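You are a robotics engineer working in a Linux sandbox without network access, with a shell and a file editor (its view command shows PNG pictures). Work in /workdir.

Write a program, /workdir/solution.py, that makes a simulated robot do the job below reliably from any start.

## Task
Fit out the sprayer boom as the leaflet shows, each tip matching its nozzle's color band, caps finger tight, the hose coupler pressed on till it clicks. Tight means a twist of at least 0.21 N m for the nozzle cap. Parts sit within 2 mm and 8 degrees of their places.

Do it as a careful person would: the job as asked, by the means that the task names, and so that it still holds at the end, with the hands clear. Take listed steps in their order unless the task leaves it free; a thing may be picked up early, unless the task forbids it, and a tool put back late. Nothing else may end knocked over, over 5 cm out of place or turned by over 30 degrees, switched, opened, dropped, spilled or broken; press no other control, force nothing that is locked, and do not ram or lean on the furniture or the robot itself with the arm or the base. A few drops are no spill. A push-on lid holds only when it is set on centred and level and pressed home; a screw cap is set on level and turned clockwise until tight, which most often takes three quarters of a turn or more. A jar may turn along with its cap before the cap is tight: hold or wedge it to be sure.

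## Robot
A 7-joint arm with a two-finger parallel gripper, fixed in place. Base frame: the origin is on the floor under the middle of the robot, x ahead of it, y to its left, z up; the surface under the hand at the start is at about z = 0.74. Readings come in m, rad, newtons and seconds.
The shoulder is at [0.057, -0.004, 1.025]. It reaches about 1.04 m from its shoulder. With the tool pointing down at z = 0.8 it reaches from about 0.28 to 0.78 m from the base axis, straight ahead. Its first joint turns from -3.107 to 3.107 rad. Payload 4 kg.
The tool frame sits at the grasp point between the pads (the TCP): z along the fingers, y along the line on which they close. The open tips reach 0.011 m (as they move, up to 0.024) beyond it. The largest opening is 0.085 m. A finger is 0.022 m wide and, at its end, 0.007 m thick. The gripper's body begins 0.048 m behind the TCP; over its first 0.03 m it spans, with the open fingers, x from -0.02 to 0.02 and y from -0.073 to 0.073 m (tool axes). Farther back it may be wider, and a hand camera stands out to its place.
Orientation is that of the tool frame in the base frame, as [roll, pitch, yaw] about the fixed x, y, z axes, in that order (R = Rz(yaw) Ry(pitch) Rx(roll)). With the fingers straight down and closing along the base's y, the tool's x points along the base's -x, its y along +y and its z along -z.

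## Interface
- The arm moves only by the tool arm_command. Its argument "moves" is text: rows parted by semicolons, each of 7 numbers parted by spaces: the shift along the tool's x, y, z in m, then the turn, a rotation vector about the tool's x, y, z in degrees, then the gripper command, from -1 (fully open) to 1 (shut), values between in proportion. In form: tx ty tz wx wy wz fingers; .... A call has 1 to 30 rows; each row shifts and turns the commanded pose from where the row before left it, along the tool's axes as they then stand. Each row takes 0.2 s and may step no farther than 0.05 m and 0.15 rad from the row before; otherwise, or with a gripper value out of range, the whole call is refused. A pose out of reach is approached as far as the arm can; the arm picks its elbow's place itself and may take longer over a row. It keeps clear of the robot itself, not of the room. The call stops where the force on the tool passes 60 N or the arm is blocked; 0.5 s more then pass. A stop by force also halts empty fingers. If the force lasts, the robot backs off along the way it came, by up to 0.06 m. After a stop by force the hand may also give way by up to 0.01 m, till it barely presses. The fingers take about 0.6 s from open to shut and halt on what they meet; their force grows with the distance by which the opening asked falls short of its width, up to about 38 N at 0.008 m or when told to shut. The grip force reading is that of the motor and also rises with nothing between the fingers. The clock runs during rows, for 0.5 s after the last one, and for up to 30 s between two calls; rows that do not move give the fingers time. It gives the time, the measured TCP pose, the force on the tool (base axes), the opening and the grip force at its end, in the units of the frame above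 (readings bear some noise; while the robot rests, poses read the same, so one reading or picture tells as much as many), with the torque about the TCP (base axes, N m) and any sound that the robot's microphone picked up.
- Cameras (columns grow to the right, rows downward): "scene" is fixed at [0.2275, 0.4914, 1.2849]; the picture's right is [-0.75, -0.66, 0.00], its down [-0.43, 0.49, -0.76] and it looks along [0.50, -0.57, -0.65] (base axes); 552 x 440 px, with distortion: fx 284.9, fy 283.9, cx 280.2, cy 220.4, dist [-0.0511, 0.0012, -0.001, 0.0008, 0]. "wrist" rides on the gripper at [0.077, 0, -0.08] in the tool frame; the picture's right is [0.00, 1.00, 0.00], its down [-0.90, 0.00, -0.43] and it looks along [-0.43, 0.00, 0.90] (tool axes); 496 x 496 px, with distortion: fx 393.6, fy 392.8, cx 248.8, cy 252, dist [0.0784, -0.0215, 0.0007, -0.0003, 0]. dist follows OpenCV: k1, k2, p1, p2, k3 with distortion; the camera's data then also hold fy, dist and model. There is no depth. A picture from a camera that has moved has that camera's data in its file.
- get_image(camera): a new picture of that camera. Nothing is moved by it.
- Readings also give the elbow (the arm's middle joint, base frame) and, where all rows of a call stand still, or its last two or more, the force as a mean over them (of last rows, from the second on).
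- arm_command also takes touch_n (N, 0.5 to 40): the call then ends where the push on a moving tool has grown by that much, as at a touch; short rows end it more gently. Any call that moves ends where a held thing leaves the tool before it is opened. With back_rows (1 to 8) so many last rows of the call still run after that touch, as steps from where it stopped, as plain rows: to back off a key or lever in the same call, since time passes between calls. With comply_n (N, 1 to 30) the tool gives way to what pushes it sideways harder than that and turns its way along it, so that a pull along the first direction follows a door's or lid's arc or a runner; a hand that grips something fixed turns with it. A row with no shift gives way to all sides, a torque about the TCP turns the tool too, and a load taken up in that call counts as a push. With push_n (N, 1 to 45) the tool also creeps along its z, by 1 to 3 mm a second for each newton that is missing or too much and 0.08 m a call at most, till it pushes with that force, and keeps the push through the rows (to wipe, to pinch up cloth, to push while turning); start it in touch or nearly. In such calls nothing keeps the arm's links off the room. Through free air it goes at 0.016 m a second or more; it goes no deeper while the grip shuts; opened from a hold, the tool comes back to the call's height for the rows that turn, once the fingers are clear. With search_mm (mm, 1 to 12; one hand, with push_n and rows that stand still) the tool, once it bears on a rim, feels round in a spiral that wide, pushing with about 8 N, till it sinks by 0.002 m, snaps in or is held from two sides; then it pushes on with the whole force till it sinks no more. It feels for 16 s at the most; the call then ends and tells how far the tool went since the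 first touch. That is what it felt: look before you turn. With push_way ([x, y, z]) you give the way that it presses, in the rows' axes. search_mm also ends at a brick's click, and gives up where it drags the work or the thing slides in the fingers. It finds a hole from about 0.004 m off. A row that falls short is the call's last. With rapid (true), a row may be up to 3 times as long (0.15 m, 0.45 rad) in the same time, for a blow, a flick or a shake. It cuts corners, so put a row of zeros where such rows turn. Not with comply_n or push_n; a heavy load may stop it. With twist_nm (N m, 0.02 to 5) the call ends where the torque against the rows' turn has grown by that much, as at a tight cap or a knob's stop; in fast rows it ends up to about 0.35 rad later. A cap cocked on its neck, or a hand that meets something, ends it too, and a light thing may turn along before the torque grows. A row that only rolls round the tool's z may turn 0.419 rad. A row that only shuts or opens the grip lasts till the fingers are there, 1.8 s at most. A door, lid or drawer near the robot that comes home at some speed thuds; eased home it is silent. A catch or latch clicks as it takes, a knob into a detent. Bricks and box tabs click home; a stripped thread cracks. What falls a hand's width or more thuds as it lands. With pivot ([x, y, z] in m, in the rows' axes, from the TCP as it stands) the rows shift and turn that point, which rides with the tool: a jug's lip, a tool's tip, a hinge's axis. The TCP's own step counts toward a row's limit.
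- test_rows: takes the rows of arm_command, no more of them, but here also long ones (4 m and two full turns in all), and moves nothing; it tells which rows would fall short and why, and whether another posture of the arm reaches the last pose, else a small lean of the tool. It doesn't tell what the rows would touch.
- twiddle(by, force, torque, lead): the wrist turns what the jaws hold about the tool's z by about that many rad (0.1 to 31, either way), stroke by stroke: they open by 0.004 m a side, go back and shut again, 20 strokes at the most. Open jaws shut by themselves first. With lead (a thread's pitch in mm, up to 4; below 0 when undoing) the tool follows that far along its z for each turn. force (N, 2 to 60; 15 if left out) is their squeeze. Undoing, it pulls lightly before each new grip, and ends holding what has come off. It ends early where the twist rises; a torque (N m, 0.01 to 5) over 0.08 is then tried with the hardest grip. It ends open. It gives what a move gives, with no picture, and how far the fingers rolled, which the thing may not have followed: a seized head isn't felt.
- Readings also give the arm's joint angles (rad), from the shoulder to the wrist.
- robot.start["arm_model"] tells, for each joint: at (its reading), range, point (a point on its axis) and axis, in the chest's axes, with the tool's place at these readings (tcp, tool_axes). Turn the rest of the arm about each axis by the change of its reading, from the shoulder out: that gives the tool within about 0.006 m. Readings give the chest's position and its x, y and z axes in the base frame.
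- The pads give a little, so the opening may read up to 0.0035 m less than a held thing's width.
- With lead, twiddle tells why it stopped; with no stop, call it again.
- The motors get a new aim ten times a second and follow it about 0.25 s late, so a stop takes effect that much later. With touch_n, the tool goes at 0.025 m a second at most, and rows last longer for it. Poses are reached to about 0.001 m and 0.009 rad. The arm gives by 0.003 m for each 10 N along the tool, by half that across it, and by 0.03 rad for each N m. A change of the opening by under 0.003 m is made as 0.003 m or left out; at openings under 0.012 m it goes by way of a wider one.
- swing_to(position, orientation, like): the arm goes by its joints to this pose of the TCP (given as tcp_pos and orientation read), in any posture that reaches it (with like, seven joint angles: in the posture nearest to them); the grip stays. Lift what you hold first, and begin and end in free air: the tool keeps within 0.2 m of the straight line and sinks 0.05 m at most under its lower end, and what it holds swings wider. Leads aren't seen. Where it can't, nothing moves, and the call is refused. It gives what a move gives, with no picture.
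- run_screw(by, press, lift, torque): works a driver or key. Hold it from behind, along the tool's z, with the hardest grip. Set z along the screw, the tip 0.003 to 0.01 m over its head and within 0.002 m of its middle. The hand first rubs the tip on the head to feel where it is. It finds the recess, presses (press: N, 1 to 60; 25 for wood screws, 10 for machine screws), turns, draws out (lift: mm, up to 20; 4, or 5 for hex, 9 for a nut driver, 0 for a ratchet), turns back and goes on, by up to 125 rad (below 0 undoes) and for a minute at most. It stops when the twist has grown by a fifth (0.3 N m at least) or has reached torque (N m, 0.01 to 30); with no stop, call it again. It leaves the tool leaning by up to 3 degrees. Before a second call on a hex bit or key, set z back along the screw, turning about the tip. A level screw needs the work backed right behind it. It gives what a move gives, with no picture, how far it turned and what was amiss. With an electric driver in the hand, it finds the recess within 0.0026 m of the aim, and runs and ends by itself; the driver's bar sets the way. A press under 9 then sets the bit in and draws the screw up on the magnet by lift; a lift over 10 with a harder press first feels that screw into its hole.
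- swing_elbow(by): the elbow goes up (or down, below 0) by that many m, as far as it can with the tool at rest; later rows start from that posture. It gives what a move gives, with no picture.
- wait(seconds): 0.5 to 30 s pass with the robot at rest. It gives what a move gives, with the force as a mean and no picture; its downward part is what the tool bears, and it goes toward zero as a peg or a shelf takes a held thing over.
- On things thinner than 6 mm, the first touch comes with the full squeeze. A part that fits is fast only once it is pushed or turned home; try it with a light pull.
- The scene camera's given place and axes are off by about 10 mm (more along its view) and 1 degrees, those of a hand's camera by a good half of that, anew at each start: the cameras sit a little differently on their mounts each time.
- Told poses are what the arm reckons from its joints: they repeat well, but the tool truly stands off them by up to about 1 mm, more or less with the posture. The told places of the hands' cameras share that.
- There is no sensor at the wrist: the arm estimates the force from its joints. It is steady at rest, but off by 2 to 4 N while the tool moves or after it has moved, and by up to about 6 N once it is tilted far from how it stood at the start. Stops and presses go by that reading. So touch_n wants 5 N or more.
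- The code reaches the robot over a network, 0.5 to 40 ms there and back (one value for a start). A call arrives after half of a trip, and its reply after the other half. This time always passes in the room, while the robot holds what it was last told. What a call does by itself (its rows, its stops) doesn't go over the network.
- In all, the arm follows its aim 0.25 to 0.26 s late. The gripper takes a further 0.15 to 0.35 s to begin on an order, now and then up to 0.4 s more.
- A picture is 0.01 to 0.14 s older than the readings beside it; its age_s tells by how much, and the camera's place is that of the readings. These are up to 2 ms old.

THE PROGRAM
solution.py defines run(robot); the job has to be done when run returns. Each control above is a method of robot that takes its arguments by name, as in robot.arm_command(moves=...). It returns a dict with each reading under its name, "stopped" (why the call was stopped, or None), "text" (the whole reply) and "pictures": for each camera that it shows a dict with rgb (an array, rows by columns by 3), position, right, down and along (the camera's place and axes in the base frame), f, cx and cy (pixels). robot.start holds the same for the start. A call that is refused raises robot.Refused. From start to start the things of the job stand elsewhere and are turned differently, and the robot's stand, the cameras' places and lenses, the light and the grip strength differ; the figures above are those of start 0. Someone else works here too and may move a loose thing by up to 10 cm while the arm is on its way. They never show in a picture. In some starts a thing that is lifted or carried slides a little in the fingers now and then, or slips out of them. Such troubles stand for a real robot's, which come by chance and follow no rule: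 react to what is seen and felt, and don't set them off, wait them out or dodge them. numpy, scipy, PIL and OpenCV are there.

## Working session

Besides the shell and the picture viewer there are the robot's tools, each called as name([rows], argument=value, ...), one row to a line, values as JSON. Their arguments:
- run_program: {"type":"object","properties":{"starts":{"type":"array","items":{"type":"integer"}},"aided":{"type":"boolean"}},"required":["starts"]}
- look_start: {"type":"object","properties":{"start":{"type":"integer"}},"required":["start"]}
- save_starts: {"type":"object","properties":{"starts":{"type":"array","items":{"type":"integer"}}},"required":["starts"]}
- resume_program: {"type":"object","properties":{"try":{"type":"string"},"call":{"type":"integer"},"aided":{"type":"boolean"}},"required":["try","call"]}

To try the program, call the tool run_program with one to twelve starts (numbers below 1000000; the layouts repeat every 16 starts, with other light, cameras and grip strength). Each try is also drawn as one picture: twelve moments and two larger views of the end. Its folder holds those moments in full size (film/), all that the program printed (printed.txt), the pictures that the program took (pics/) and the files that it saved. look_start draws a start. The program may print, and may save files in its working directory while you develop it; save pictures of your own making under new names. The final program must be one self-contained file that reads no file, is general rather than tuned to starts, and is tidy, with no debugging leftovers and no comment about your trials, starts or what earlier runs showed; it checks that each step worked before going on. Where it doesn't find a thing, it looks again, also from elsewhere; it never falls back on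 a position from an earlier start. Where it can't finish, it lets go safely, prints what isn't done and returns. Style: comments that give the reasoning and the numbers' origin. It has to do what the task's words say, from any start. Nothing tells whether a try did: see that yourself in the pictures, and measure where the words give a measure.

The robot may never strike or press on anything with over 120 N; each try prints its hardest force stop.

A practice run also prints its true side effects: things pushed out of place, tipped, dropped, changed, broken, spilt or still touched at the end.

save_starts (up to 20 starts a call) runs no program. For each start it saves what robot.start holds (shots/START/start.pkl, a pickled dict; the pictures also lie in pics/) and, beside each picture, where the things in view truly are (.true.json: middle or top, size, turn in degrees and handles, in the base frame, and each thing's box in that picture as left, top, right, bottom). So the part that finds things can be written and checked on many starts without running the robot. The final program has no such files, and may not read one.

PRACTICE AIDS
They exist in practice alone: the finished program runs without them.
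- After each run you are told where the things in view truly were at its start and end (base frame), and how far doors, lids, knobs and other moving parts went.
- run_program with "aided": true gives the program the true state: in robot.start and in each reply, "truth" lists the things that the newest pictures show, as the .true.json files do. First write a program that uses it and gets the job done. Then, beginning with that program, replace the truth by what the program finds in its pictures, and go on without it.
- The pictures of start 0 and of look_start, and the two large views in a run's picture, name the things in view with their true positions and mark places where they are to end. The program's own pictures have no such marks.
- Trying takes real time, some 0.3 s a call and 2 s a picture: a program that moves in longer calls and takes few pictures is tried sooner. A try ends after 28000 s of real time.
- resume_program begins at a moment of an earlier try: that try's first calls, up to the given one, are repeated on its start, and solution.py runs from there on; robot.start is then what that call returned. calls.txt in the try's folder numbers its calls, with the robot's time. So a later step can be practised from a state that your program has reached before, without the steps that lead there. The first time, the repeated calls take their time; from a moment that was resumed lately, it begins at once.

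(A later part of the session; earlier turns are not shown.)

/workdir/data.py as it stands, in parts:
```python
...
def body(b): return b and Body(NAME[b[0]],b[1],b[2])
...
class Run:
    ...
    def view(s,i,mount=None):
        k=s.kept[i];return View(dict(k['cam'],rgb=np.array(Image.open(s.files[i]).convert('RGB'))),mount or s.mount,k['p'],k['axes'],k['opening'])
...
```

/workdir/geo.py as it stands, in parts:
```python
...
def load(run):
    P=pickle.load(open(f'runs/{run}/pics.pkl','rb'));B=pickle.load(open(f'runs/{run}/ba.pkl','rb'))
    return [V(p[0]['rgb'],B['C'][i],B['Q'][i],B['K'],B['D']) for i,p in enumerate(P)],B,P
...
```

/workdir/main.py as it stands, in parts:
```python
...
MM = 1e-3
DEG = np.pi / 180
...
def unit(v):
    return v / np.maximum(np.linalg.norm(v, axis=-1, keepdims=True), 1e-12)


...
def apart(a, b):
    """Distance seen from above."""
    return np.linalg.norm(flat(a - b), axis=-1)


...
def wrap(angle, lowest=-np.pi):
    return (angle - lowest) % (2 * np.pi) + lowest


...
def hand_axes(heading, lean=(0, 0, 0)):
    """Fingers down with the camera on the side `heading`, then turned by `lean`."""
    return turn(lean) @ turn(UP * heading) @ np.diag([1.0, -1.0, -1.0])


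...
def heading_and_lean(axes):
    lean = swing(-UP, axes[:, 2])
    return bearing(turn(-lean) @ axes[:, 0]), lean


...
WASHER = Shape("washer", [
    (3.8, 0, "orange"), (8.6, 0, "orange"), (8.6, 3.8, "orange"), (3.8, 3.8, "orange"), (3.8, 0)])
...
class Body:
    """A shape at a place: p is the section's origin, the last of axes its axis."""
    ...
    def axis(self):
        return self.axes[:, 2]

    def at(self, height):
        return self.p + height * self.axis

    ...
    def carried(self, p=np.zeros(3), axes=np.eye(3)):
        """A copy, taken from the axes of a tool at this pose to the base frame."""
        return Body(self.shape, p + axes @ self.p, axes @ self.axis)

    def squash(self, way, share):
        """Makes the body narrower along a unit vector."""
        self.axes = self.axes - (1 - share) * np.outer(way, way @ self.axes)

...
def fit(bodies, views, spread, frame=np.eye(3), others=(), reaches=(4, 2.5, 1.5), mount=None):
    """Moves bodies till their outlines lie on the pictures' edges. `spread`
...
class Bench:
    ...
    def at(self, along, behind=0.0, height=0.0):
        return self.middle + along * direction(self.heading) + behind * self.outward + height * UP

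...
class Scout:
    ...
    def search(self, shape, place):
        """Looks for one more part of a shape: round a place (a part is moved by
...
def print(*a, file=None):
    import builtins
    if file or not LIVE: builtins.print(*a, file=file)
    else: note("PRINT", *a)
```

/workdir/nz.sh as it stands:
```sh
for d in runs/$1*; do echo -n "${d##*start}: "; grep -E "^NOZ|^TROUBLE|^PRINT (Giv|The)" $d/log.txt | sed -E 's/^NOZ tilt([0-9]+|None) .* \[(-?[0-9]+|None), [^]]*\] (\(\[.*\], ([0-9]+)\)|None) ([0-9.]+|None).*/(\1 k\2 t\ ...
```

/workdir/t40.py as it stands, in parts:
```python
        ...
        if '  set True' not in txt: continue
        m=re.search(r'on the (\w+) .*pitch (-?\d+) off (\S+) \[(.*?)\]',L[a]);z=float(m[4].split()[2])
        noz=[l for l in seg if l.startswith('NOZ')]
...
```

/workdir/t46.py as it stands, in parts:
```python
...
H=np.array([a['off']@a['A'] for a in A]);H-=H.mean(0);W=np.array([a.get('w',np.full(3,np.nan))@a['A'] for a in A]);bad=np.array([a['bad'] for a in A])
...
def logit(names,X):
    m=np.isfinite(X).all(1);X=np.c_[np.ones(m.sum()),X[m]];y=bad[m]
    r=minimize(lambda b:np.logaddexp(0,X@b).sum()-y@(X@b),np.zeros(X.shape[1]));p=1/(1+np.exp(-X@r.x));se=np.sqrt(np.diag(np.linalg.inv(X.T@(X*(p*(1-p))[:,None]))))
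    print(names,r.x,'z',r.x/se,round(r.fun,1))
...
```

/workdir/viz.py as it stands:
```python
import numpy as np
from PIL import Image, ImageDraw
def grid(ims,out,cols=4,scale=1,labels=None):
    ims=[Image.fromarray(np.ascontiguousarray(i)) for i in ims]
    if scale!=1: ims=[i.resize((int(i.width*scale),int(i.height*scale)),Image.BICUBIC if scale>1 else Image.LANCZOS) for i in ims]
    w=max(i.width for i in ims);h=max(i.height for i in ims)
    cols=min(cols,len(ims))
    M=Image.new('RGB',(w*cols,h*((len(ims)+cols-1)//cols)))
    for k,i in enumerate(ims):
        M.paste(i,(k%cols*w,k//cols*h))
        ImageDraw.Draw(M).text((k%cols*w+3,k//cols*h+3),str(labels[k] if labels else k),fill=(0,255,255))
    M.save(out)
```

```bash
cd /workdir && cat > t47.py <<'EOF'
from data import *
B={(a['run'],a['seat']):a for a in pickle.load(open('B.pkl','rb'))[::-1]}
rows=[]
for d in sorted(glob.glob('runs/04[79]*')+glob.glob('runs/05[012357]*')+glob.glob('runs/060*')):
    if not os.path.exists(d+'/kept.pkl'): continue
    K,S=pickle.load(open(d+'/kept.pkl','rb'))
    for s in S:
        if s['tag']!='over' or s['held'][0]!='strainer': continue
        seat=s['more'][0][1]
        def T(k,n): return next((t for t in k['truth'] or [] if n in t['name'] and apart(np.array(t['centre']),seat)<.02),None)
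        a=T(K[s['n']-1],'strainer');b=next(filter(None,(T(k,'strainer') for k in K[s['n']:s['n']+8])),None);e=B.get((d[5:],s['more'][0][0]))
        if a and b and e: rows.append((int(d[5:8]),wrap((b['yaw']-a['yaw'])*DEG)/DEG,a['tilt'],np.linalg.norm(e['off']@e['A']+[.22,0,0]),e['bad'],e['lean']))
R=np.array(rows,float);print(len(R))
for m,nm in ((R[:,0]<56,'eased'),(R[:,0]>56,'fast')):
    print(nm,np.histogram(abs(R[m,1]),[0,.5,1.5,3.5,7.5,15,30,200])[0],'tilt',np.bincount(R[m,2].astype(int)),'off',R[m,3].mean())
    print([(lo,R[k,3].mean().round(2),int(R[k,4].sum()),int(k.sum())) for lo,hi in ((0,.5),(.5,1.5),(1.5,3.5),(3.5,7.5),(7.5,200)) for k in [m&(abs(R[:,1])>=lo)&(abs(R[:,1])<hi)] if k.any()])
    print('by tilt',[(t,R[k,3].mean().round(2)) for t in range(4) for k in [m&(R[:,2]==t)] if k.any()])
A=pickle.load(open('B.pkl','rb'));import collections
G=collections.defaultdict(list)
for a in A: G[a['run']].append((np.linalg.norm(a['off']@a['A']+[.22,0,0]),a['bad']))
print('kicks per start',collections.Counter(sum(b for _,b in g) for g in G.values() if len(g)>=3))
d=[np.mean([s for s,b in g if b])-np.mean([s for s,b in g if not b]) for g in G.values() if 0<sum(b for _,b in g)<len(g)];print('within start',np.mean(d),np.std(d)/np.sqrt(len(d)))
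EOF
python t47.py; cat runs/045*/log.txt | grep '^DROP' | awk '{print int($3)}' | sort | uniq -c | tr '\n' ' '; cat runs/05*/log.txt | grep '^SQ' | head -20 | tr '\n' '|'; cat runs/05*/log.txt | grep '^CARRY' | awk '{print $2,$4}' | sort | uniq -c | tr '\n' ' '
```

```text
214
eased [11 16 28 46 30 17  1] tilt [45 97  5  1  0  1] off 0.47946591431881036
[(0, np.float64(0.42), 1, 11), (0.5, np.float64(0.51), 1, 16), (1.5, np.float64(0.51), 3, 28), (3.5, np.float64(0.45), 9, 46), (7.5, np.float64(0.49), 11, 48)]
by tilt [(0, np.float64(0.46)), (1, np.float64(0.5)), (2, np.float64(0.31)), (3, np.float64(0.16))]
fast [ 9  5 13 21 10  4  3] tilt [15 48  1  1] off 0.4121453018557106
[(0, np.float64(0.44), 1, 9), (0.5, np.float64(0.14), 0, 5), (1.5, np.float64(0.34), 0, 13), (3.5, np.float64(0.47), 1, 21), (7.5, np.float64(0.46), 1, 17)]
by tilt [(0, np.float64(0.41)), (1, np.float64(0.42)), (2, np.float64(0.24)), (3, np.float64(0.2))]
kicks per start Counter({0: 77, 1: 29, 2: 5})
within start 0.12418572433626639 0.036264044407119334
     53 14     114 15       8 17 SQ first 13.500 17.200 15.300|SQ 8.500 17.200 45.100 False|SQ 0 17.200 44.600 False|SQ 13.500 17.200 15.600 False|SQ 16.600 16.800 0.100 False|SQ 8.500 9.200 0.000 False|SQ first 8.500 17.200 33.300|SQ 0 17.200 34.100 False|SQ 17.000 17.200 0.000 False|SQ 8.500 8.400 0.100 False|SQ 17.300 17.600 0.100 False|SQ 8.500 9.200 0.000 False|SQ 17.600 17.200 0.000 False|SQ 8.500 8.400 0.100 False|SQ trouble the washer is not between the pads 0.017|SQ first 16.600 17.200 3.200|SQ 13 17.200 15.500 False|SQ 8.500 17.200 44.800 False|SQ 0 17.200 45.000 False|      7 11.500 lost      40 11.500 ok       1 11.500 trouble      43 13 ok       4 13 trouble       2 8.500 lost      44 8.500 ok       2 8.500 trouble 
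```

```bash
cd /workdir && cat > t48.py <<'EOF'
from data import *
def go(n):
    try: r=Run(n)
    except Exception: return []
    K=r.kept;out=[]
    for s in r.stash:
        if s['tag']=='release' and s['n']<len(K):
            seat=body(s['more'][0])
            def T(k,n): return next((t for t in k['truth'] or [] if n in t['name'] and apart(np.array(t['centre']),seat.p)<.03),None)
            a,b=K[s['n']-1],K[s['n']];w0,w1=T(a,'washer'),T(b,'washer')
            if not w0: continue
            bad=bool(not w1 or abs(wrap((w1['yaw']-w0['yaw'])*DEG))>20*DEG or abs(w1['tilt']-w0['tilt'])>10)
            v=r.view(s['n']-1);w=body(a['held']).carried(a['p'],a['axes']);s2=seat.carried();A=hand_axes(heading_and_lean(v.axes)[0])
            if v.opening<.016: w.squash(v.axes[:,1],v.opening/.0172)
            fit([w],[v],[1,1,0,0,0,0]);fit([s2],[v],[1,1,0,0,0,0],others=[w]);w3=w.carried();fit([w3],[v],[1,1,1,5,5,0])
            u=r.view(s['n']);e=Body(WASHER,seat.at(-6*MM));fit([e],[u],[1,1,0,0,0,0],others=[seat]);s3=seat.carried();fit([s3],[u],[1,1,0,0,0,0],others=[e])
            out.append((int(n[:3]),v.opening<.016,bad,*((w.p-s2.p)@A)[:2]/MM,*((e.p-s3.p)@A)[:2]/MM,*(w3.axis@A)[:2]/DEG,w0['tilt'],wrap((w1['yaw']-w0['yaw'])*DEG)/DEG if w1 else 99))
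    return out
if __name__=='__main__':
    from multiprocessing import Pool
    R=np.array(sum(Pool(2).map(go,[n for n in sorted(os.listdir('runs')) if n[:3] in sys.argv[1:]]),[]),float)
    for n in np.unique(R[:,0]):
      for soft in (0,1):
        m=(R[:,0]==n)&(R[:,2]==0)&(R[:,1]==soft)
        if m.sum()>3: X=R[m];D=X[:,5:7]-X[:,3:5];print(n,soft,m.sum(),'rel',X[:,3:5].mean(0),X[:,3:5].std(0),'end',X[:,5:7].mean(0),X[:,5:7].std(0),'drift',D.mean(0),D.std(0),'axis',X[:,7:9].mean(0),X[:,7:9].std(0),'yaw',np.median(abs(X[:,10])).round())
EOF
python t48.py 049 050 051 052 055 057 060
```

```text
49.0 0 28 rel [0.01 0.14] [0.72 0.58] end [-0.08 -0.01] [0.4  0.29] drift [-0.1  -0.15] [0.67 0.57] axis [-0.56 -0.06] [1.62 1.44] yaw 3.0
50.0 0 22 rel [-0.06  0.04] [0.29 0.2 ] end [-0.18  0.12] [0.46 0.29] drift [-0.12  0.07] [0.5  0.27] axis [ 1.19 -0.32] [1.55 2.09] yaw 1.0
51.0 0 26 rel [-0.85  0.06] [0.38 0.2 ] end [-0.39  0.01] [0.45 0.27] drift [ 0.46 -0.05] [0.68 0.24] axis [-1.59  0.29] [0.7  1.34] yaw 3.0
52.0 0 26 rel [-0.22  0.05] [0.46 0.16] end [-0.14  0.08] [0.24 0.29] drift [0.07 0.03] [0.5 0.3] axis [-1.22 -0.35] [1.21 1.37] yaw 3.0
55.0 1 24 rel [0.1  0.04] [0.37 0.22] end [-0.2   0.07] [0.42 0.17] drift [-0.3   0.03] [0.39 0.18] axis [-2.09  0.36] [1.73 1.43] yaw 1.0
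57.0 1 27 rel [0.22 0.07] [0.32 0.21] end [0.   0.12] [0.23 0.22] drift [-0.21  0.05] [0.32 0.2 ] axis [-1.99  0.04] [1.41 1.96] yaw 1.0
60.0 0 32 rel [-0.19  0.03] [0.29 0.16] end [0.04 0.02] [0.29 0.29] drift [ 0.23 -0.01] [0.25 0.27] axis [-1.4  -0.17] [0.67 1.3 ] yaw 2.0
```

```bash
cd /workdir; grep -l '^CARRY' runs/05*/log.txt | tr '\n' ' '; cat runs/05*/log.txt | grep '^CARRY' | grep -v ' ok ' | sed 's/00//g' | cut -c7-100; cat runs/05*/log.txt | grep '^CARRY 13' | grep ' ok ' | sed 's/00//g' | awk '{printf "%s>%s t%s o%s|", $7,$8,$11,$13}'; echo; cat runs/05*/log.txt | grep '^CARRY 8' | grep ' ok ' | sed 's/00//g' | awk '{printf "%s>%s t%s o%s|", $7,$8,$11,$13}'; echo; bash nz.sh 057 | sed -E 's/\([0-9]+ k-?[0-9]+ t[0-9]+\)/ok/g'; bash nz.sh 055 | sed -E 's/NOZ soft[^N!]*/ok /g'
```

```text
runs/058_start659/log.txt runs/058_start662/log.txt runs/058_start667/log.txt runs/058_start681/log.txt runs/058_start682/log.txt runs/058_start688/log.txt 11.5 12 lost 1 row 4:  z -0.2 99 tilt 180 None 14.0 10.8
13 12 trouble the washer is not where it was seen
11.5 35 trouble the washer is not where it was seen
13 35 trouble the washer is not where it was seen
11.5 35 lost 3 row 5:  z -0.2 99 tilt 0 None 13.6 10.8
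8.5 35 lost 0 row 4:  z -0.7 99 tilt 0 None 12.9 7.4
11.5 35 lost 2 row 7:  z 0.1 -130.8 tilt 0 134 14.0 10.9
11.5 12 lost 2 row 13: z 0.1 -136.4 tilt 180 180 14.4 11.3
11.5 35 lost 0 row 4:  z -0.2 -129.7 tilt 0 126 14.0 11.7
13 12 trouble the fingers met something on the way to the washer
13 12 trouble the washer is not between the pads
8.5 35 trouble the washer is not where it was seen
8.5 35 trouble the washer did not come up
11.5 35 lost 2 row 2:  z -0.9 99 tilt 180 None 13.6 10.5
8.5 35 lost 1 row 8:  z 0.0 99 tilt 0 None 12.2 8.8
11.5 12 lost 1 row 1:  z -0.4 -128.3 tilt 180 166 13.6 11.2
-49.4>-29.4 t0 o13.2|-48.5>-30.1 t0 o12.8|-48.6>-29.9 t0 o12.8|-48.5>-29.8 t180 o12.8|-49.0>99 tNone o13.2|-49.2>-30.5 t0 o13.2|-48.8>99 tNone o13.2|-49.3>-30.2 t0 o13.2|-49.5>-30.3 t0 o12.8|-49.0>99 tNone o12.8|99>99 tNone o12.8|-49.8>-30.0 t180 o12.9|-49.3>-30.3 t0 o12.9|-49.5>-30.2 t0 o12.5|-49.7>-30.5 t0 o13.3|-49.9>-30.2 t180 o13.3|-49.3>-30.4 t180 o13.3|-49.6>-30.4 t0 o13.3|-49.3>-30.3 t0 o12.9|-49.1>-30.1 t180 o13.3|-49.5>-30.7 t180 o13.3|-49.8>-30.0 t0 o13.1|99>99 tNone o13.1|99>99 tNone o13.1|-49.1>-30.5 t0 o13.6|-49.8>-30.3 t0 o12.4|-49.3>-30.8 t0 o13.2|-49.6>-31.1 t0 o12.8|-49.7>-30.4 t0 o13.2|-49.4>-30.2 t0 o12.8|-49.1>-31.2 t0 o13.2|-49.5>-30.7 t0 o13.2|-49.6>-30.5 t0 o13.2|-49.2>-30.2 t0 o12.2|-49.5>-30.5 t0 o13.3|-48.7>-30.6 t0 o13.3|-49.6>99 tNone o13.3|-50.3>-30.2 t0 o12.2|-49.2>-30.2 t0 o13.3|-49.1>-30.3 t0 o13.6|-49.0>-30.0 t180 o12.9|-49.5>99 tNone o12.9|-49.2>99 tNone o13.3|
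-0.5>-1.0 t0 o12.8|-0.4>-1.1 t0 o12.8|-0.1>-0.7 t0 o12.8|-0.8>-0.7 t0 o12.4|-1.0>-0.2 t180 o12.4|-1.0>-0.9 t180 o12.8|4.9>5.4 t15 o13.6|3.4>3.1 t0 o13.6|-0.8>-0.7 t0 o12.3|0.2>0.1 t0 o12.8|-0.9>0.0 t0 o12.3|-0.5>-0.9 t1 o12.8|0.1>-0.8 t0 o12.3|-0.5>-0.3 t0 o12.3|-1.1>-1.1 t0 o13.3|-0.3>-0.8 t1 o13.3|-0.1>-0.9 t0 o13.3|-0.6>-1.3 t0 o13.3|-0.1>-0.2 t0 o12.9|-0.4>-0.5 t179 o12.9|-0.7>-0.1 t180 o12.9|-0.1>-0.2 t1 o12.9|-0.5>-0.4 t0 o12.9|-0.3>-0.9 t1 o13.1|-1.0>-0.9 t0 o13.1|99>99 tNone o12.8|99>99 tNone o13.1|-0.6>-0.7 t0 o13.2|-0.5>-0.4 t0 o13.2|-0.9>-0.9 t0 o12.8|-0.3>-0.9 t0 o12.8|-1.1>-1.0 t0 o13.2|-0.3>-0.5 t1 o13.2|-1.0>-23.5 t90 o13.2|-0.6>-1.0 t0 o13.2|-0.8>-0.6 t0 o13.2|-0.5>-0.4 t0 o12.2|-0.2>-0.6 t0 o12.2|-0.5>-0.6 t0 o11.9|-0.3>-0.6 t0 o12.2|-0.8>-0.2 t180 o12.2|-0.5>-1.0 t0 o11.9|-1.3>-1.0 t180 o12.2|-0.4>0.1 t180 o11.9|
657: !left (None kNone t None) !washer did not come up ok ok ok DONE 
658: ok ok !washer has slid in the fingers ok DONE 
659: ok !left (None kNone t) !left (None kNone t) ok ok DONE 
660: !strainer is not where it was seen !washer did not go onto its seat ok !strainer is not where it was seen !strainer is not where it was seen !strainer is not where it was seen !strainer is not where it was seen !strainer is not where it was seen !strainer is not where it was seen !strainer is not where it was seen !strainer is not where it was seen !strainer is not where it was seen !strainer is not where it was seen PRINT Giving up, since the strainer is not where it was seen. Not done 
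661: ok ok ok DONE 
662: ok !left (None kNone t) !left (None kNone t) ok ok DONE 
663: ok ok ok DONE 
664: (0 kNone t) !nudged !washer is not on its seat ok ok ok DONE 
667: ok !left (None kNone t) ok ok DONE 
669: ok !strainer lies where it cannot be taken !strainer lies where it cannot be taken !strainer lies where it cannot be taken !strainer lies where it cannot be taken ok ok DONE 
670: !strainer is not between the pads ok ok ok DONE 
671: !left (None kNone t) !nudged !washer is not on its seat !washer lies where it cannot be taken !washer lies where it cannot be taken !washer lies where it cannot be taken !washer lies where it cannot be taken !washer lies where it cannot be taken !washer lies where it cannot be taken !washer lies where it cannot be taken !washer lies where it cannot be taken PRINT Giving up, since the washer lies where it cannot be taken. Not d 
616: !washer did not come up ok !washer is not between the pads 
617: !washer is not where it was seen ok !washer did not come up 
618: ok ok ok 
620: ok ok ok 
621: !strainer is not between the pads ok !left ok None] ([0, -1, -5], 0) None 0 46 ok 
622: ok ok !left 
623: !left ok ok 
624: ok ok ok 
633: ok ok !washer did not come up 
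634: !washer is not between the pads ok !washer is not between the pads 
636: ok !washer has slid in the fingers ok 
640: ok ok !washer did not come up 
```

```bash
cd /workdir && cat > t49.py <<'EOF'
from data import *
import re
for d in sorted(glob.glob('runs/0[3-6]*')):
    if not os.path.exists(d+'/log.txt'): continue
    L=open(d+'/log.txt').read().split('\n')
    for i,l in enumerate(L):
        if re.match(r'TROUBLE the washer is not [oi]n (its|the) (seat|noz)',l):
            seat=next(re.search(r'on the (\w+)',x)[1] for x in L[i::-1] if x.startswith('the washer'))
            nxt=next((x for x in L[i+1:] if x.startswith(('the ','TROUBLE',' detour'))),'');j=L.index(nxt,i+1)
            f=[x for x in L[i:j] if x.startswith('find washer') and float(re.search(r'\] ([0-9.]+)',x)[1])>.55]
            try: K,S=pickle.load(open(d+'/kept.pkl','rb'));p=K[-1]['bench']['nozzles'][seat][1]
            except Exception: continue
            v=[np.array(s.split(),float) for s in re.findall(r'\[(.*?)\]',f[-1])] if f else None
            print(d[5:],seat,p[:2],v and ((v[0]-p)[:2]/MM).round(),v and v[1][2].round(1),nxt[:40])
EOF
python t49.py; cat exp_drop.py; python -c "
from PIL import Image
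im=Image.open('runs/067_start1035/film.png');print(im.size)"
```

```text
034_start29 red [0.69 0.29] None None the washer on the red nozzle cost 0.861 
041_start214 yellow [0.64 0.2 ] None None TROUBLE no washer is to be seen
041_start217 yellow [0.59 0.2 ] [-91.  61.] 1.0 the washer on the yellow nozzle cost 1.2
042_start237 yellow [0.69 0.1 ] None None TROUBLE no washer is to be seen
057_start664 red [0.64 0.44] [-45.   5.] 1.0 the washer on the red nozzle cost 4.975 
057_start671 red [0.69 0.34] [ -2. 154.] 1.0 TROUBLE the washer lies where it cannot 
060_start701 yellow [0.69 0.1 ] None None TROUBLE no washer is to be seen
060_start704 yellow [0.59 0.1 ] [-160. -220.] -0.0  detour -90.000 0.000 0.026 0.006 [0.39 
061_start1001 yellow [0.59 0.2 ] [132. 200.] -0.0  detour 70.000 0.000 0.049 0.014 [0.452 
061_start1003 red [0.74 0.39] [-102.  219.] 0.0  detour -125.000 0.000 0.050 0.018 [0.53
062_start713 red [0.59 0.39] [-92.  -2.] 1.0 the washer on the red nozzle cost 3.351 
062_start713 blue [0.59 0.01] None None the washer on the blue nozzle cost 0.284
062_start713 blue [0.59 0.01] [128. 121.] 1.0 TROUBLE the washer lies where it cannot 
062_start717 blue [ 0.69 -0.09] [-69.  43.] 1.0 the washer on the blue nozzle cost 3.313
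062_start717 yellow [0.69 0.1 ] [-61. -84.] 1.0 the washer on the yellow nozzle cost 1.0
062_start718 blue [ 0.69 -0.09] [  93. -207.] 1.0 TROUBLE the washer lies where it cannot 
062_start718 yellow [0.69 0.1 ] [  93. -397.] 1.0 TROUBLE the washer lies where it cannot 
062_start719 red [0.69 0.34] [-106.  -10.] 0.0  detour 57.500 -0.009 4.294 2.732 [ 0.49
062_start719 blue [ 0.69 -0.04] [47. -4.] 1.0 TROUBLE the washer lies where it cannot 
062_start720 yellow [0.59 0.1 ] [ 91. 189.] 1.0 TROUBLE no washer is to be seen
062_start724 blue [ 0.74 -0.14] [-66.  -5.] 1.0 the washer on the blue nozzle cost 2.688
062_start724 yellow [0.74 0.05] [-82. -20.] 1.0 the washer on the yellow nozzle cost 1.6
066_start1012 red [0.74 0.24] None None the washer on the red nozzle cost 1.351 
066_start1013 blue [ 0.69 -0.14] None None the washer on the blue nozzle cost 0.328
066_start1018 red [0.59 0.34] [-84. -70.] -0.1  detour 0.000 -0.007 1.756 0.003 [0.3898
066_start1022 blue [ 0.69 -0.09] [-50. -51.] 1.0 the washer on the blue nozzle cost 0.829

# practice harness: lets each part fall once on its way
_set_on, _do = Fitter.set_on, Fitter.do
def set_on(self, step):
    arm = self.arm
    if not hasattr(self, 'rng'): self.rng = np.random.default_rng(int(arm.p.sum() * 1e6))
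    if not hasattr(step, 'dropped'):
        step.dropped = True
        p, axes = step.stance.pose(HOVER)
        s = min(1, self.rng.uniform(0.1, 1.2))
        line = arm.line((at_height(arm.aim_p, p[2]), arm.aim_axes), (p, axes), step=5 * MM)
        q, ax = line[int(s * (len(line) - 1))]
        self.travel(q + flat(self.rng.normal(size=3)) * 3 * MM, ax)
        w = arm.width; arm.set_opening(w + 16 * MM); arm.set_opening(w)
        raise Trouble(f"DROP{s:.1f}")
    _set_on(self, step)
def do(self, step):
    if step.tries > 6:
        note("TROUBLE SKIP"); self.bench.fitted.append(step.part); self.lost.clear(); return
    _do(self, step)
Fitter.set_on, Fitter.do = set_on, do
MOST_TRIES = 14
(1280, 1000)
```

View /workdir/runs/066_start1013/film.png

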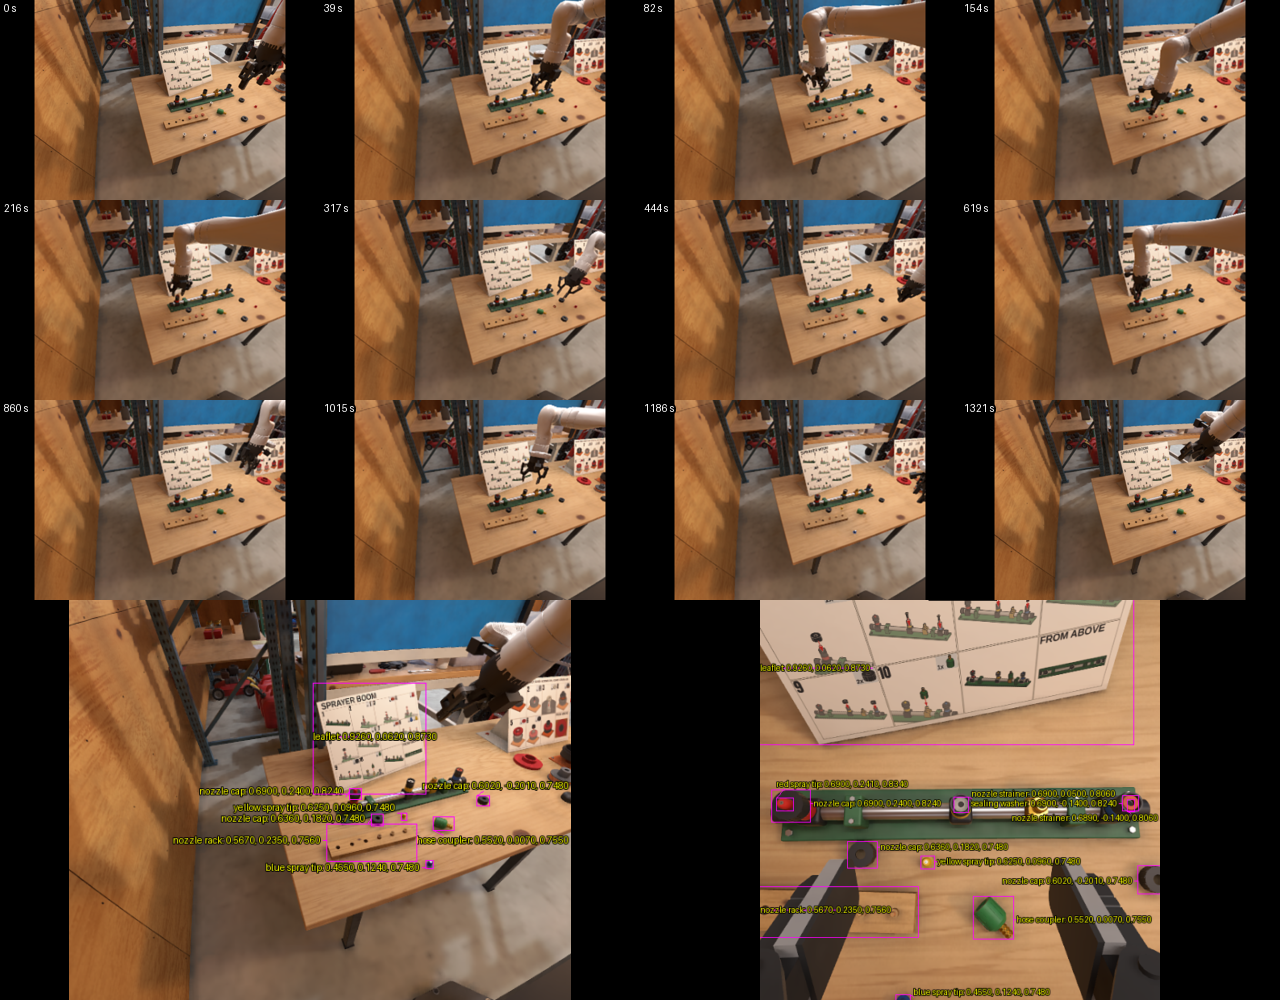

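```bash
cd /workdir && cat exp_rel.py; python - <<'EOF'
import pickle,glob
for d in ['runs/060_start701']+sorted(glob.glob('runs/052*')):
    K,S=pickle.load(open(d+'/kept.pkl','rb'));L=[l.strip() for l in open(d+'/log.txt') if l.startswith('NOZ')]
    for s,l in zip([s for s in S if s['tag']=='release'],L):
        if 'None,' in l: print(d,s['t'],l)
EOF
head -3 runs/060_start701/calls.txt | cut -c1-150
```

```text
def run(robot):
    import builtins
    arm = Arm(robot); arm.width = 13.5 * MM
    def show(tag):
        r = robot.get_image(camera="wrist"); s = arm.reading
        builtins.print(tag, s["t"], s["tcp_pos"], s["opening"], s["finger_force"], s["contact_force"], s.get("heard"), [(t["centre"], t["tilt"], t["size"]) for t in r["truth"] if t["name"] == "sealing washer"][:1])
    show("start")
    arm.set_opening(29.5 * MM); show("open")
runs/060_start701 339.6 NOZ tilt1 z0.831 o17.1 [None, -1] None 0.806 43
runs/052_start530 206.1 NOZ tight z0.832 o17.1 [None, 12] None 0.806 1 32
runs/052_start531 208.9 NOZ tight z0.833 o17.3 [None, 11] None 0.806 2 32
runs/052_start532 310.2 NOZ tight z0.832 o17.3 [None, 19] None 0.806 2 44
1 1.3 s arm_command
2 1.3 s get_image
3 10.3 s swing_to
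```

```bash
cd /workdir && grep -B1 -A3 ' 339.6 s' runs/060_start701/calls.txt; grep -A1 ' 206.1 s' runs/052_start530/calls.txt;  grep -A1 ' 208.9 s' runs/052_start531/calls.txt; grep -A1 ' 310.2 s' runs/052_start532/calls.txt
cat > exp_k1.py <<'EOF'
import numpy as np
def run(robot):
    print(list(robot.start))
    g = lambda mm: 1 - 2 * mm / 85
    def show(tag):
        T = robot.get_image(camera="wrist")["truth"]
        print(tag, [(t["name"][-6:], t["centre"], t["tilt"], t["yaw"]) for t in T if np.hypot(*(np.array(t["centre"]) - robot.start["tcp_pos"])[:2]) < 0.03])
    show("before")
    r = robot.arm_command(moves="; ".join([f"0 0 0 0 0 0 {g(29.5):.4f}"] * 2)); print(r["t"], r.get("heard"), list(r["pictures"]))
    show("after")
EOF
cp exp_k1.py solution.py
```

```text
178 338.1 s arm_command
179 339.6 s arm_command
180 339.6 s get_image
181 340.9 s arm_command
182 342.6 s arm_command
183 342.6 s get_image
104 206.1 s arm_command
105 206.1 s get_image
106 207.6 s arm_command
99 208.9 s arm_command
100 208.9 s get_image
101 210.3 s arm_command
156 310.2 s arm_command
157 310.2 s get_image
158 311.7 s arm_command
```

resume_program(try="060_start701", call=179, aided=true)

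```text
start 701: the program ran to its end; ended at 341 s after 3 calls; force stops 0; side effects: none; picture: runs/068_start701/film.png
truly, at the start (base frame, m): nozzle strainer middle [0.446, 0.415, 0.756], turned 168.0 degrees; sealing washer middle [0.57, 0.25, 0.769], turned -90.0 degrees; red spray tip middle [0.576, 0.116, 0.748], turned -145.0 degrees; nozzle strainer middle [0.768, 0.157, 0.756], turned -27.0 degrees; sealing washer middle [0.57, 0.21, 0.769], turned -90.0 degrees; yellow spray tip middle [0.465, 0.191, 0.748], turned -83.0 degrees; nozzle strainer middle [0.666, 0.421, 0.756], turned -131.0 degrees; sealing washer middle [0.57, 0.17, 0.769], turned -90.0 degrees; blue spray tip middle [0.594, 0.024, 0.748], turned 32.0 degrees; nozzle cap middle [0.634, 0.214, 0.748], turned -163.0 degrees; nozzle cap middle [0.605, -0.03, 0.748], turned -164.0 degrees; nozzle cap middle [0.533, -0.035, 0.748], turned -172.0 degrees; hose coupler middle [0.624, -0.173, 0.755], turned -94.0 degrees; nozzle rack middle [0.57, 0.27, 0.756], turned -90.0 degrees
truly, at the end (base frame, m): red spray tip middle [0.576, 0.116, 0.748], turned -145.0 degrees; nozzle strainer middle [0.69, 0.099, 0.806], turned 31.0 degrees; yellow spray tip middle [0.465, 0.191, 0.748], turned -83.0 degrees; sealing washer middle [0.692, 0.101, 0.828], turned 51.0 degrees; blue spray tip middle [0.594, 0.024, 0.748], turned 32.0 degrees; nozzle cap middle [0.634, 0.214, 0.748], turned -163.0 degrees; nozzle cap middle [0.605, -0.03, 0.748], turned -164.0 degrees; nozzle cap middle [0.533, -0.035, 0.748], turned -172.0 degrees; hose coupler middle [0.624, -0.173, 0.755], turned -94.0 degrees; leaflet middle [0.91, 0.113, 0.873], turned -89.0 degrees; nozzle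 rack middle [0.57, 0.27, 0.756], turned -90.0 degrees
['stopped', 'text', 't', 'tcp_pos', 'orientation', 'contact_force', 'moment', 'opening', 'finger_force', 'joint angles', 'elbow', "joints allow a turn about the tool's z of", 'chest position', 'chest axes', 'truth', 'pictures', 'arm_model']
before [('rainer', [0.689, 0.1, 0.806], 0, -59.0), ('washer', [0.69, 0.1, 0.831], 1, -124.0)]
340.9 None []
after [('rainer', [0.69, 0.099, 0.806], 0, 31.0), ('washer', [0.692, 0.101, 0.828], 152, 51.0)]
```

```bash
cd /workdir && cat > exp_k2.py <<'EOF'
import numpy as np
def run(robot):
    g = lambda mm: f"{1 - 2 * mm / 85:.4f}"
    c = np.round(robot.start["tcp_pos"], 2) * [1, 1, 0] + [0, 0, .8]
    def show():
        r = robot.get_image(camera="wrist"); T = r["truth"]
        return r["pictures"]["wrist"].get("age_s"), " ".join(f"{t['name'][-6]}{((np.array(t['centre']) - c) * 1e3).round().astype(int).tolist()}t{t['tilt']}y{t['yaw']:.0f}".replace(" ", "") for t in T if np.hypot(*(np.array(t["centre"]) - c)[:2]) < 0.06)
    robot.arm_command(moves=f"0 0 0 0 0 0 {g(0)}")
    print(show())
    r = robot.arm_command(moves=f"0 0 0 0 0 0.05 {g(21)}"); print(r["t"], r["opening"], r["finger_force"])
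    for n in range(14): print(*show())
EOF
cp exp_k2.py solution.py
```

```text
(no output)
```

resume_program(try="060_start701", call=179, aided=true)

```text
start 701: the program ran to its end; ended at 342 s after 17 calls; force stops 0; side effects: none; picture: runs/069_start701/film.png
truly, at the start (base frame, m): nozzle strainer middle [0.446, 0.415, 0.756], turned 168.0 degrees; sealing washer middle [0.57, 0.25, 0.769], turned -90.0 degrees; red spray tip middle [0.576, 0.116, 0.748], turned -145.0 degrees; nozzle strainer middle [0.768, 0.157, 0.756], turned -27.0 degrees; sealing washer middle [0.57, 0.21, 0.769], turned -90.0 degrees; yellow spray tip middle [0.465, 0.191, 0.748], turned -83.0 degrees; nozzle strainer middle [0.666, 0.421, 0.756], turned -131.0 degrees; sealing washer middle [0.57, 0.17, 0.769], turned -90.0 degrees; blue spray tip middle [0.594, 0.024, 0.748], turned 32.0 degrees; nozzle cap middle [0.634, 0.214, 0.748], turned -163.0 degrees; nozzle cap middle [0.605, -0.03, 0.748], turned -164.0 degrees; nozzle cap middle [0.533, -0.035, 0.748], turned -172.0 degrees; hose coupler middle [0.624, -0.173, 0.755], turned -94.0 degrees; nozzle rack middle [0.57, 0.27, 0.756], turned -90.0 degrees
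truly, at the end (base frame, m): red spray tip middle [0.576, 0.116, 0.748], turned -145.0 degrees; nozzle strainer middle [0.689, 0.1, 0.806], turned -59.0 degrees; yellow spray tip middle [0.465, 0.191, 0.748], turned -83.0 degrees; sealing washer middle [0.69, 0.101, 0.824], turned -126.0 degrees; blue spray tip middle [0.594, 0.024, 0.748], turned 32.0 degrees; nozzle cap middle [0.634, 0.214, 0.748], turned -163.0 degrees; nozzle cap middle [0.605, -0.03, 0.748], turned -164.0 degrees; nozzle cap middle [0.533, -0.035, 0.748], turned -172.0 degrees; hose coupler middle [0.624, -0.173, 0.755], turned -94.0 degrees; leaflet middle [0.91, 0.113, 0.873], turned -89.0 degrees; nozzle rack middle [0.57, 0.27, 0.756], turned -90.0 degrees
(0.036, 'r[-1,0,6]t0y-59 w[0,0,31]t1y-124')
341.6 0.0213 0.1
0.046 r[-1,0,6]t0y-59 w[0,1,24]t0y-126
0.032 r[-1,0,6]t0y-59 w[0,1,24]t0y-126
0.019 r[-1,0,6]t0y-59 w[0,1,24]t0y-126
0.029 r[-1,0,6]t0y-59 w[0,1,24]t0y-126
0.016 r[-1,0,6]t0y-59 w[0,1,24]t0y-126
0.036 r[-1,0,6]t0y-59 w[0,1,24]t0y-126
0.023 r[-1,0,6]t0y-59 w[0,1,24]t0y-126
0.043 r[-1,0,6]t0y-59 w[0,1,24]t0y-126
0.029 r[-1,0,6]t0y-59 w[0,1,24]t0y-126
0.039 r[-1,0,6]t0y-59 w[0,1,24]t0y-126
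0.026 r[-1,0,6]t0y-59 w[0,1,24]t0y-126
0.046 r[-1,0,6]t0y-59 w[0,1,24]t0y-126
0.033 r[-1,0,6]t0y-59 w[0,1,24]t0y-126
0.02 r[-1,0,6]t0y-59 w[0,1,24]t0y-126
```

```bash
cd /workdir; tail -19 runs/069*/calls.txt | tr '\n' ' '
```

```text
178 338.1 s arm_command 179 339.6 s arm_command 180 340.7 s arm_command 181 340.7 s get_image 182 341.6 s arm_command 183 341.6 s get_image 184 341.6 s get_image 185 341.6 s get_image 186 341.7 s get_image 187 341.7 s get_image 188 341.7 s get_image 189 341.7 s get_image 190 341.7 s get_image 191 341.8 s get_image 192 341.8 s get_image 193 341.8 s get_image 194 341.8 s get_image 195 341.8 s get_image 196 341.9 s get_image 
```

```bash
cd /workdir && cat > exp_k3.py <<'EOF'
import numpy as np, time
def run(robot):
    rng = np.random.default_rng()
    g = lambda mm: f"{1 - 2 * mm / 85:.4f}"
    c = np.round(robot.start["tcp_pos"], 2) * [1, 1, 0] + [0, 0, .8]
    def show():
        T = robot.get_image(camera="wrist")["truth"]
        return " ".join(f"{t['name'][-6]}{((np.array(t['centre']) - c) * 1e3).round().astype(int).tolist()}t{t['tilt']}y{t['yaw']:.0f}".replace(" ", "") for t in T if np.hypot(*(np.array(t["centre"]) - c)[:2]) < 0.06)
    a = show()
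    robot.wait(seconds=float(rng.uniform(0.5, 2)))
    r = robot.arm_command(moves=f"0 0 0 0 0 0 {g(29.5)}")
    print(a, "->", show())
EOF
cp exp_k3.py solution.py
```

```text
(no output)
```

resume_program(try="060_start701", call=179, aided=true)

```text
start 701: the program ran to its end; ended at 342 s after 4 calls; force stops 0; side effects: none; picture: runs/070_start701/film.png
truly, at the start (base frame, m): nozzle strainer middle [0.446, 0.415, 0.756], turned 168.0 degrees; sealing washer middle [0.57, 0.25, 0.769], turned -90.0 degrees; red spray tip middle [0.576, 0.116, 0.748], turned -145.0 degrees; nozzle strainer middle [0.768, 0.157, 0.756], turned -27.0 degrees; sealing washer middle [0.57, 0.21, 0.769], turned -90.0 degrees; yellow spray tip middle [0.465, 0.191, 0.748], turned -83.0 degrees; nozzle strainer middle [0.666, 0.421, 0.756], turned -131.0 degrees; sealing washer middle [0.57, 0.17, 0.769], turned -90.0 degrees; blue spray tip middle [0.594, 0.024, 0.748], turned 32.0 degrees; nozzle cap middle [0.634, 0.214, 0.748], turned -163.0 degrees; nozzle cap middle [0.605, -0.03, 0.748], turned -164.0 degrees; nozzle cap middle [0.533, -0.035, 0.748], turned -172.0 degrees; hose coupler middle [0.624, -0.173, 0.755], turned -94.0 degrees; nozzle rack middle [0.57, 0.27, 0.756], turned -90.0 degrees
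truly, at the end (base frame, m): red spray tip middle [0.576, 0.116, 0.748], turned -145.0 degrees; nozzle strainer middle [0.689, 0.1, 0.806], turned -59.0 degrees; yellow spray tip middle [0.465, 0.191, 0.748], turned -83.0 degrees; sealing washer middle [0.69, 0.101, 0.824], turned -126.0 degrees; blue spray tip middle [0.594, 0.024, 0.748], turned 32.0 degrees; nozzle cap middle [0.634, 0.214, 0.748], turned -163.0 degrees; nozzle cap middle [0.605, -0.03, 0.748], turned -164.0 degrees; nozzle cap middle [0.533, -0.035, 0.748], turned -172.0 degrees; hose coupler middle [0.624, -0.173, 0.755], turned -94.0 degrees; leaflet middle [0.91, 0.113, 0.873], turned -89.0 degrees; nozzle rack middle [0.57, 0.27, 0.756], turned -90.0 degrees
r[-1,0,6]t0y-59 w[0,0,31]t1y-124 -> r[-1,0,6]t0y-59 w[0,1,24]t0y-126
```

resume_program(try="060_start701", call=179, aided=true)

```text
start 701: the program ran to its end; ended at 343 s after 4 calls; force stops 0; side effects: none; picture: runs/071_start701/film.png
truly, at the start (base frame, m): nozzle strainer middle [0.446, 0.415, 0.756], turned 168.0 degrees; sealing washer middle [0.57, 0.25, 0.769], turned -90.0 degrees; red spray tip middle [0.576, 0.116, 0.748], turned -145.0 degrees; nozzle strainer middle [0.768, 0.157, 0.756], turned -27.0 degrees; sealing washer middle [0.57, 0.21, 0.769], turned -90.0 degrees; yellow spray tip middle [0.465, 0.191, 0.748], turned -83.0 degrees; nozzle strainer middle [0.666, 0.421, 0.756], turned -131.0 degrees; sealing washer middle [0.57, 0.17, 0.769], turned -90.0 degrees; blue spray tip middle [0.594, 0.024, 0.748], turned 32.0 degrees; nozzle cap middle [0.634, 0.214, 0.748], turned -163.0 degrees; nozzle cap middle [0.605, -0.03, 0.748], turned -164.0 degrees; nozzle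 cap middle [0.533, -0.035, 0.748], turned -172.0 degrees; hose coupler middle [0.624, -0.173, 0.755], turned -94.0 degrees; nozzle rack middle [0.57, 0.27, 0.756], turned -90.0 degrees
truly, at the end (base frame, m): red spray tip middle [0.576, 0.116, 0.748], turned -145.0 degrees; nozzle strainer middle [0.689, 0.1, 0.806], turned -59.0 degrees; yellow spray tip middle [0.465, 0.191, 0.748], turned -83.0 degrees; sealing washer middle [0.69, 0.1, 0.824], turned -126.0 degrees; blue spray tip middle [0.594, 0.024, 0.748], turned 32.0 degrees; nozzle cap middle [0.634, 0.214, 0.748], turned -163.0 degrees; nozzle cap middle [0.605, -0.03, 0.748], turned -164.0 degrees; nozzle cap middle [0.533, -0.035, 0.748], turned -172.0 degrees; hose coupler middle [0.624, -0.173, 0.755], turned -94.0 degrees; leaflet middle [0.91, 0.113, 0.873], turned -89.0 degrees; nozzle rack middle [0.57, 0.27, 0.756], turned -90.0 degrees
r[-1,0,6]t0y-59 w[0,0,31]t1y-124 -> r[-1,0,6]t0y-59 w[0,0,24]t0y-126
```

resume_program(try="060_start701", call=179, aided=true)

```text
start 701: the program ran to its end; ended at 343 s after 4 calls; force stops 0; side effects: none; picture: runs/072_start701/film.png
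truly, at the start (base frame, m): nozzle strainer middle [0.446, 0.415, 0.756], turned 168.0 degrees; sealing washer middle [0.57, 0.25, 0.769], turned -90.0 degrees; red spray tip middle [0.576, 0.116, 0.748], turned -145.0 degrees; nozzle strainer middle [0.768, 0.157, 0.756], turned -27.0 degrees; sealing washer middle [0.57, 0.21, 0.769], turned -90.0 degrees; yellow spray tip middle [0.465, 0.191, 0.748], turned -83.0 degrees; nozzle strainer middle [0.666, 0.421, 0.756], turned -131.0 degrees; sealing washer middle [0.57, 0.17, 0.769], turned -90.0 degrees; blue spray tip middle [0.594, 0.024, 0.748], turned 32.0 degrees; nozzle cap middle [0.634, 0.214, 0.748], turned -163.0 degrees; nozzle cap middle [0.605, -0.03, 0.748], turned -164.0 degrees; nozzle cap middle [0.533, -0.035, 0.748], turned -172.0 degrees; hose coupler middle [0.624, -0.173, 0.755], turned -94.0 degrees; nozzle rack middle [0.57, 0.27, 0.756], turned -90.0 degrees
truly, at the end (base frame, m): red spray tip middle [0.576, 0.116, 0.748], turned -145.0 degrees; nozzle strainer middle [0.689, 0.101, 0.806], turned -59.0 degrees; yellow spray tip middle [0.465, 0.191, 0.748], turned -83.0 degrees; sealing washer middle [0.69, 0.101, 0.824], turned -126.0 degrees; blue spray tip middle [0.594, 0.024, 0.748], turned 32.0 degrees; nozzle cap middle [0.634, 0.214, 0.748], turned -163.0 degrees; nozzle cap middle [0.605, -0.03, 0.748], turned -164.0 degrees; nozzle cap middle [0.533, -0.035, 0.748], turned -172.0 degrees; hose coupler middle [0.624, -0.173, 0.755], turned -94.0 degrees; leaflet middle [0.91, 0.113, 0.873], turned -89.0 degrees; nozzle rack middle [0.57, 0.27, 0.756], turned -90.0 degrees
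r[-1,0,6]t0y-59 w[0,0,31]t1y-124 -> r[-1,1,6]t0y-59 w[0,1,24]t0y-126
```

```bash
cd /workdir && for d in runs/04[3-6]*; do echo -n "${d##*/}: "; grep -hE '^(DROP|NOHOLD|TROUBLE)' $d/log.txt | sed -E 's/^DROP ([0-9]+) ([0-9]+)\.[0-9]+ /\1:/; s/ \(0.8[0-9]+, [01]\) None//; s/, /,/g; s/,1[12]\],[01]\)//; s/ \(\[/@/' | tr '\n' ' ' | cut -c1-520; echo; done;  grep -h '^TAB' runs/047*/log.txt | sed -E 's/TAB //; s/, /,/g; s/,None//; s/ None//' | tr '\n' ' '
```

```text
043_start237: 
044_start237: 
045_start240: 3:[2,0]@0,1 DROP 5.000 15.200 [0,0]@0,0 DROP 7.500 15.200 [1,0]@-1,0 DROP 11.000 15.200 [-1,0]@0,1 DROP 3.000 15.200 [1,0]@0,0 DROP 11.000 14.900 [0,0]@0,0 DROP 3.000 15.200 [0,0]@-1,0 DROP 7.500 15.200 [0,0]@0,0 DROP 5.000 14.900 [0,0]@0,0 DROP 3.000 15.200 [0,0]@0,0 DROP 3.000 15.200 [0,0]@0,0 DROP 7.500 15.500 [0,0]@0,0 DROP 11.000 15.200 [0,0]@0,0 DROP 7.500 15.200 [0,0]@-1,0 DROP 5.000 15.200 [0,0]@0,0 DROP 7.500 15.200 [0,0]@0,0 DROP 3.000 15.200 [0,0]@-1,0 DROP 7.500 14.900 [0,0]@0,-1 DROP 3.000 15.200 [0,0]

045_start256: 3:[1,0]@0,0 DROP 7.500 14.900 [1,0]@0,-1 DROP 3.000 14.900 [0,0]@0,0 DROP 3.000 14.900 [0,0]@0,0 DROP 3.000 14.900 [0,0]@0,0 DROP 3.000 14.900 [0,0]@-1,0 DROP 7.500 14.900 [0,0]@1,0 DROP 7.500 14.900 [0,0]@1,-1 DROP 3.000 15.200 [0,0]@0,0 DROP 3.000 14.900 [0,0]@0,0 DROP 5.000 14.900 [0,0]@-1,0 DROP 11.000 15.200 [-1,0]@1,0 DROP 5.000 15.200 [1,0]@0,0 DROP 11.000 15.200 [0,0]@0,0 DROP 5.000 15.200 [0,0]@-1,0 DROP 5.000 15.200 [0,0]@0,0 DROP 5.000 15.200 [0,0]@-1,0 DROP 7.500 15.200 [0,0]@1,-1 DROP 3.000 15.200 [0,0

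045_start272: 3:[2,0]@1,0 DROP 3.000 14.800 [1,0]@0,0 DROP 11.000 14.800 [0,0]@0,0 DROP 7.500 14.800 [0,0]@-1,0 DROP 3.000 14.800 [0,0]@0,0 DROP 3.000 14.800 [0,0]@0,0 DROP 11.000 14.800 [0,0]@0,0 DROP 7.500 14.800 [0,0]@0,1 DROP 7.500 14.000 [0,0]@-1,0 NOHOLD 3:[3,0]@1,0 DROP 5.000 14.800 [3,0]@0,0 DROP 3.000 14.800 [-1,0]@-1,0 DROP 11.000 14.800 [0,0]@-1,0 DROP 5.000 14.400 [0,0]@1,0 DROP 3.000 14.800 [0,0]@0,0 DROP 5.000 14.800 [0,0]@0,0 DROP 11.000 14.800 [0,0]@-1,0 DROP 11.000 14.800 [0,0]@0,0 DROP 11.000 15.600 [0,0]@-1,0 

046_start237: 
[4] ([-1,1,2],0) 2 [-2] ([0,0,2],0) 2 [3] ([0,1,2],0) 1 [4] ([0,1,2],0) 1 [3] ([0,0,2],0) 0 [1] ([0,0,2],0) 0 [2] ([1,1,2],0) 2 [2] ([1,0,6],0) 2 [-1] ([1,0,2],0) 2 [2] ([1,1,2],0) 2 [-3] ([1,1,2],0) 1 [0] ([1,1,2],0) 1 [4] ([0,0,3],0) 1 [-6] ([0,2,3],0) 1 [1] ([0,-1,7],0) 2 [3] ([-1,0,2],0) 2 [3] ([-1,0,2],0) 2 [4] ([-1,0,2],0) 1 [2] ([0,0,2],0) 1 [1] ([-1,1,2],0) 0 [-2] ([0,-1,2],0) 1 [4] ([-1,0,2],0) 2 [-1] ([0,0,2],0) 1 [-4] ([-1,0,2],0) 1 [2] ([-2,0,3],0) 2 [2] ([0,-1,7],0) 0 [-3] ([0,0,3],0) 1 [3] ([1,0,2],0) 2 [0] ([1,-1,2],0) 2 [-2] ([1,0,2],0) 1 [2] ([0,0,2],0) 1 [3] ([-1,0,2],0) 2 [2] ([0,1,2],0) 2 [1] ([0,0,3],0) 1 [-2] ([1,-1,7],0) 1 [0] ([-3,-11,5],163) 161 grep: runs/043_start237/log.txt: No such file or directory
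grep: runs/044_start237/log.txt: No such file or directory
grep: runs/046_start237/log.txt: No such file or directory
```

```bash
cd /workdir; tail -12 runs/047_start242/log.txt | cut -c1-200; python - <<'EOF'
import pickle,numpy as np
K,S=pickle.load(open('runs/047_start242/kept.pkl','rb'))
print(K[-1]['opening'],K[-1]['p'],[(t['centre'],t['tilt']) for t in K[-1]['truth'] if 'washer' in t['name']])
EOF
cat >> t46.py <<'EOF'
S=unit(H);logit('s w.s |wxs|',np.c_[n(H),(W*S).sum(1),abs(np.cross(W,S)[:,2])])
logit('|sx| |sy|',np.c_[abs(H[:,0]),abs(H[:,1])])
G=np.array([a['A']@h for a,h in zip(A,H)]);ang=np.arctan2(G[:,1],G[:,0]);m=n(H)>.4
y=bad[m]-bad[m].mean();print([(k,round(abs((y*np.exp(1j*k*ang[m])).sum())**2/(y**2).sum(),1)) for k in (1,2,3,4,6,8,10,12,16)])
EOF
python t46.py | tail -3
```

```text
   settle 2 [-0.1151 -0.1462 -0.2752]
  opening 17.300 24.300 [-0.169   0.0691  0.2755]
TAB [3, None] ([0, 1, 2], 0) None 1
the washer on the blue nozzle cost 0.500 pitch 0 off 0.000 [0.5298 0.0204 0.7396] 0.233 0.267 lift 0.800
  relocate 34 washer 1.000 [-0.2131  0.6185  0.    ]
   settle 1 [ 0.2141 -0.3276  0.1248]
  opening 14.400 10.200 [-0.1377  0.223   0.2753]
  held 0.548 [-0.0461 -0.1372  0.    ]
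  relocate 35 blue nozzle 0.831 [-0.1852 -0.1513  0.    ]
   settle 5 [0.1923 0.1625 0.0207]
  set True [-0.035   0.0469  0.3793] [0.1 0.6 0. ]
NOZ 0 [None, -1] None 0.806 0
0.0144 [ 0.6889 -0.0893  0.9027] [([0.689, -0.09, 0.881], 0)]
s w.s |wxs| [-4.98  5.12  0.37  1.04] z [-5.73  3.92  0.87  1.57] 73.7
|sx| |sy| [-3.7   3.06  1.78] z [-7.45  3.69  2.06] 124.5
[(1, np.float64(0.0)), (2, np.float64(0.0)), (3, np.float64(0.5)), (4, np.float64(0.8)), (6, np.float64(0.1)), (8, np.float64(1.2)), (10, np.float64(1.9)), (12, np.float64(0.1)), (16, np.float64(1.1))]
```

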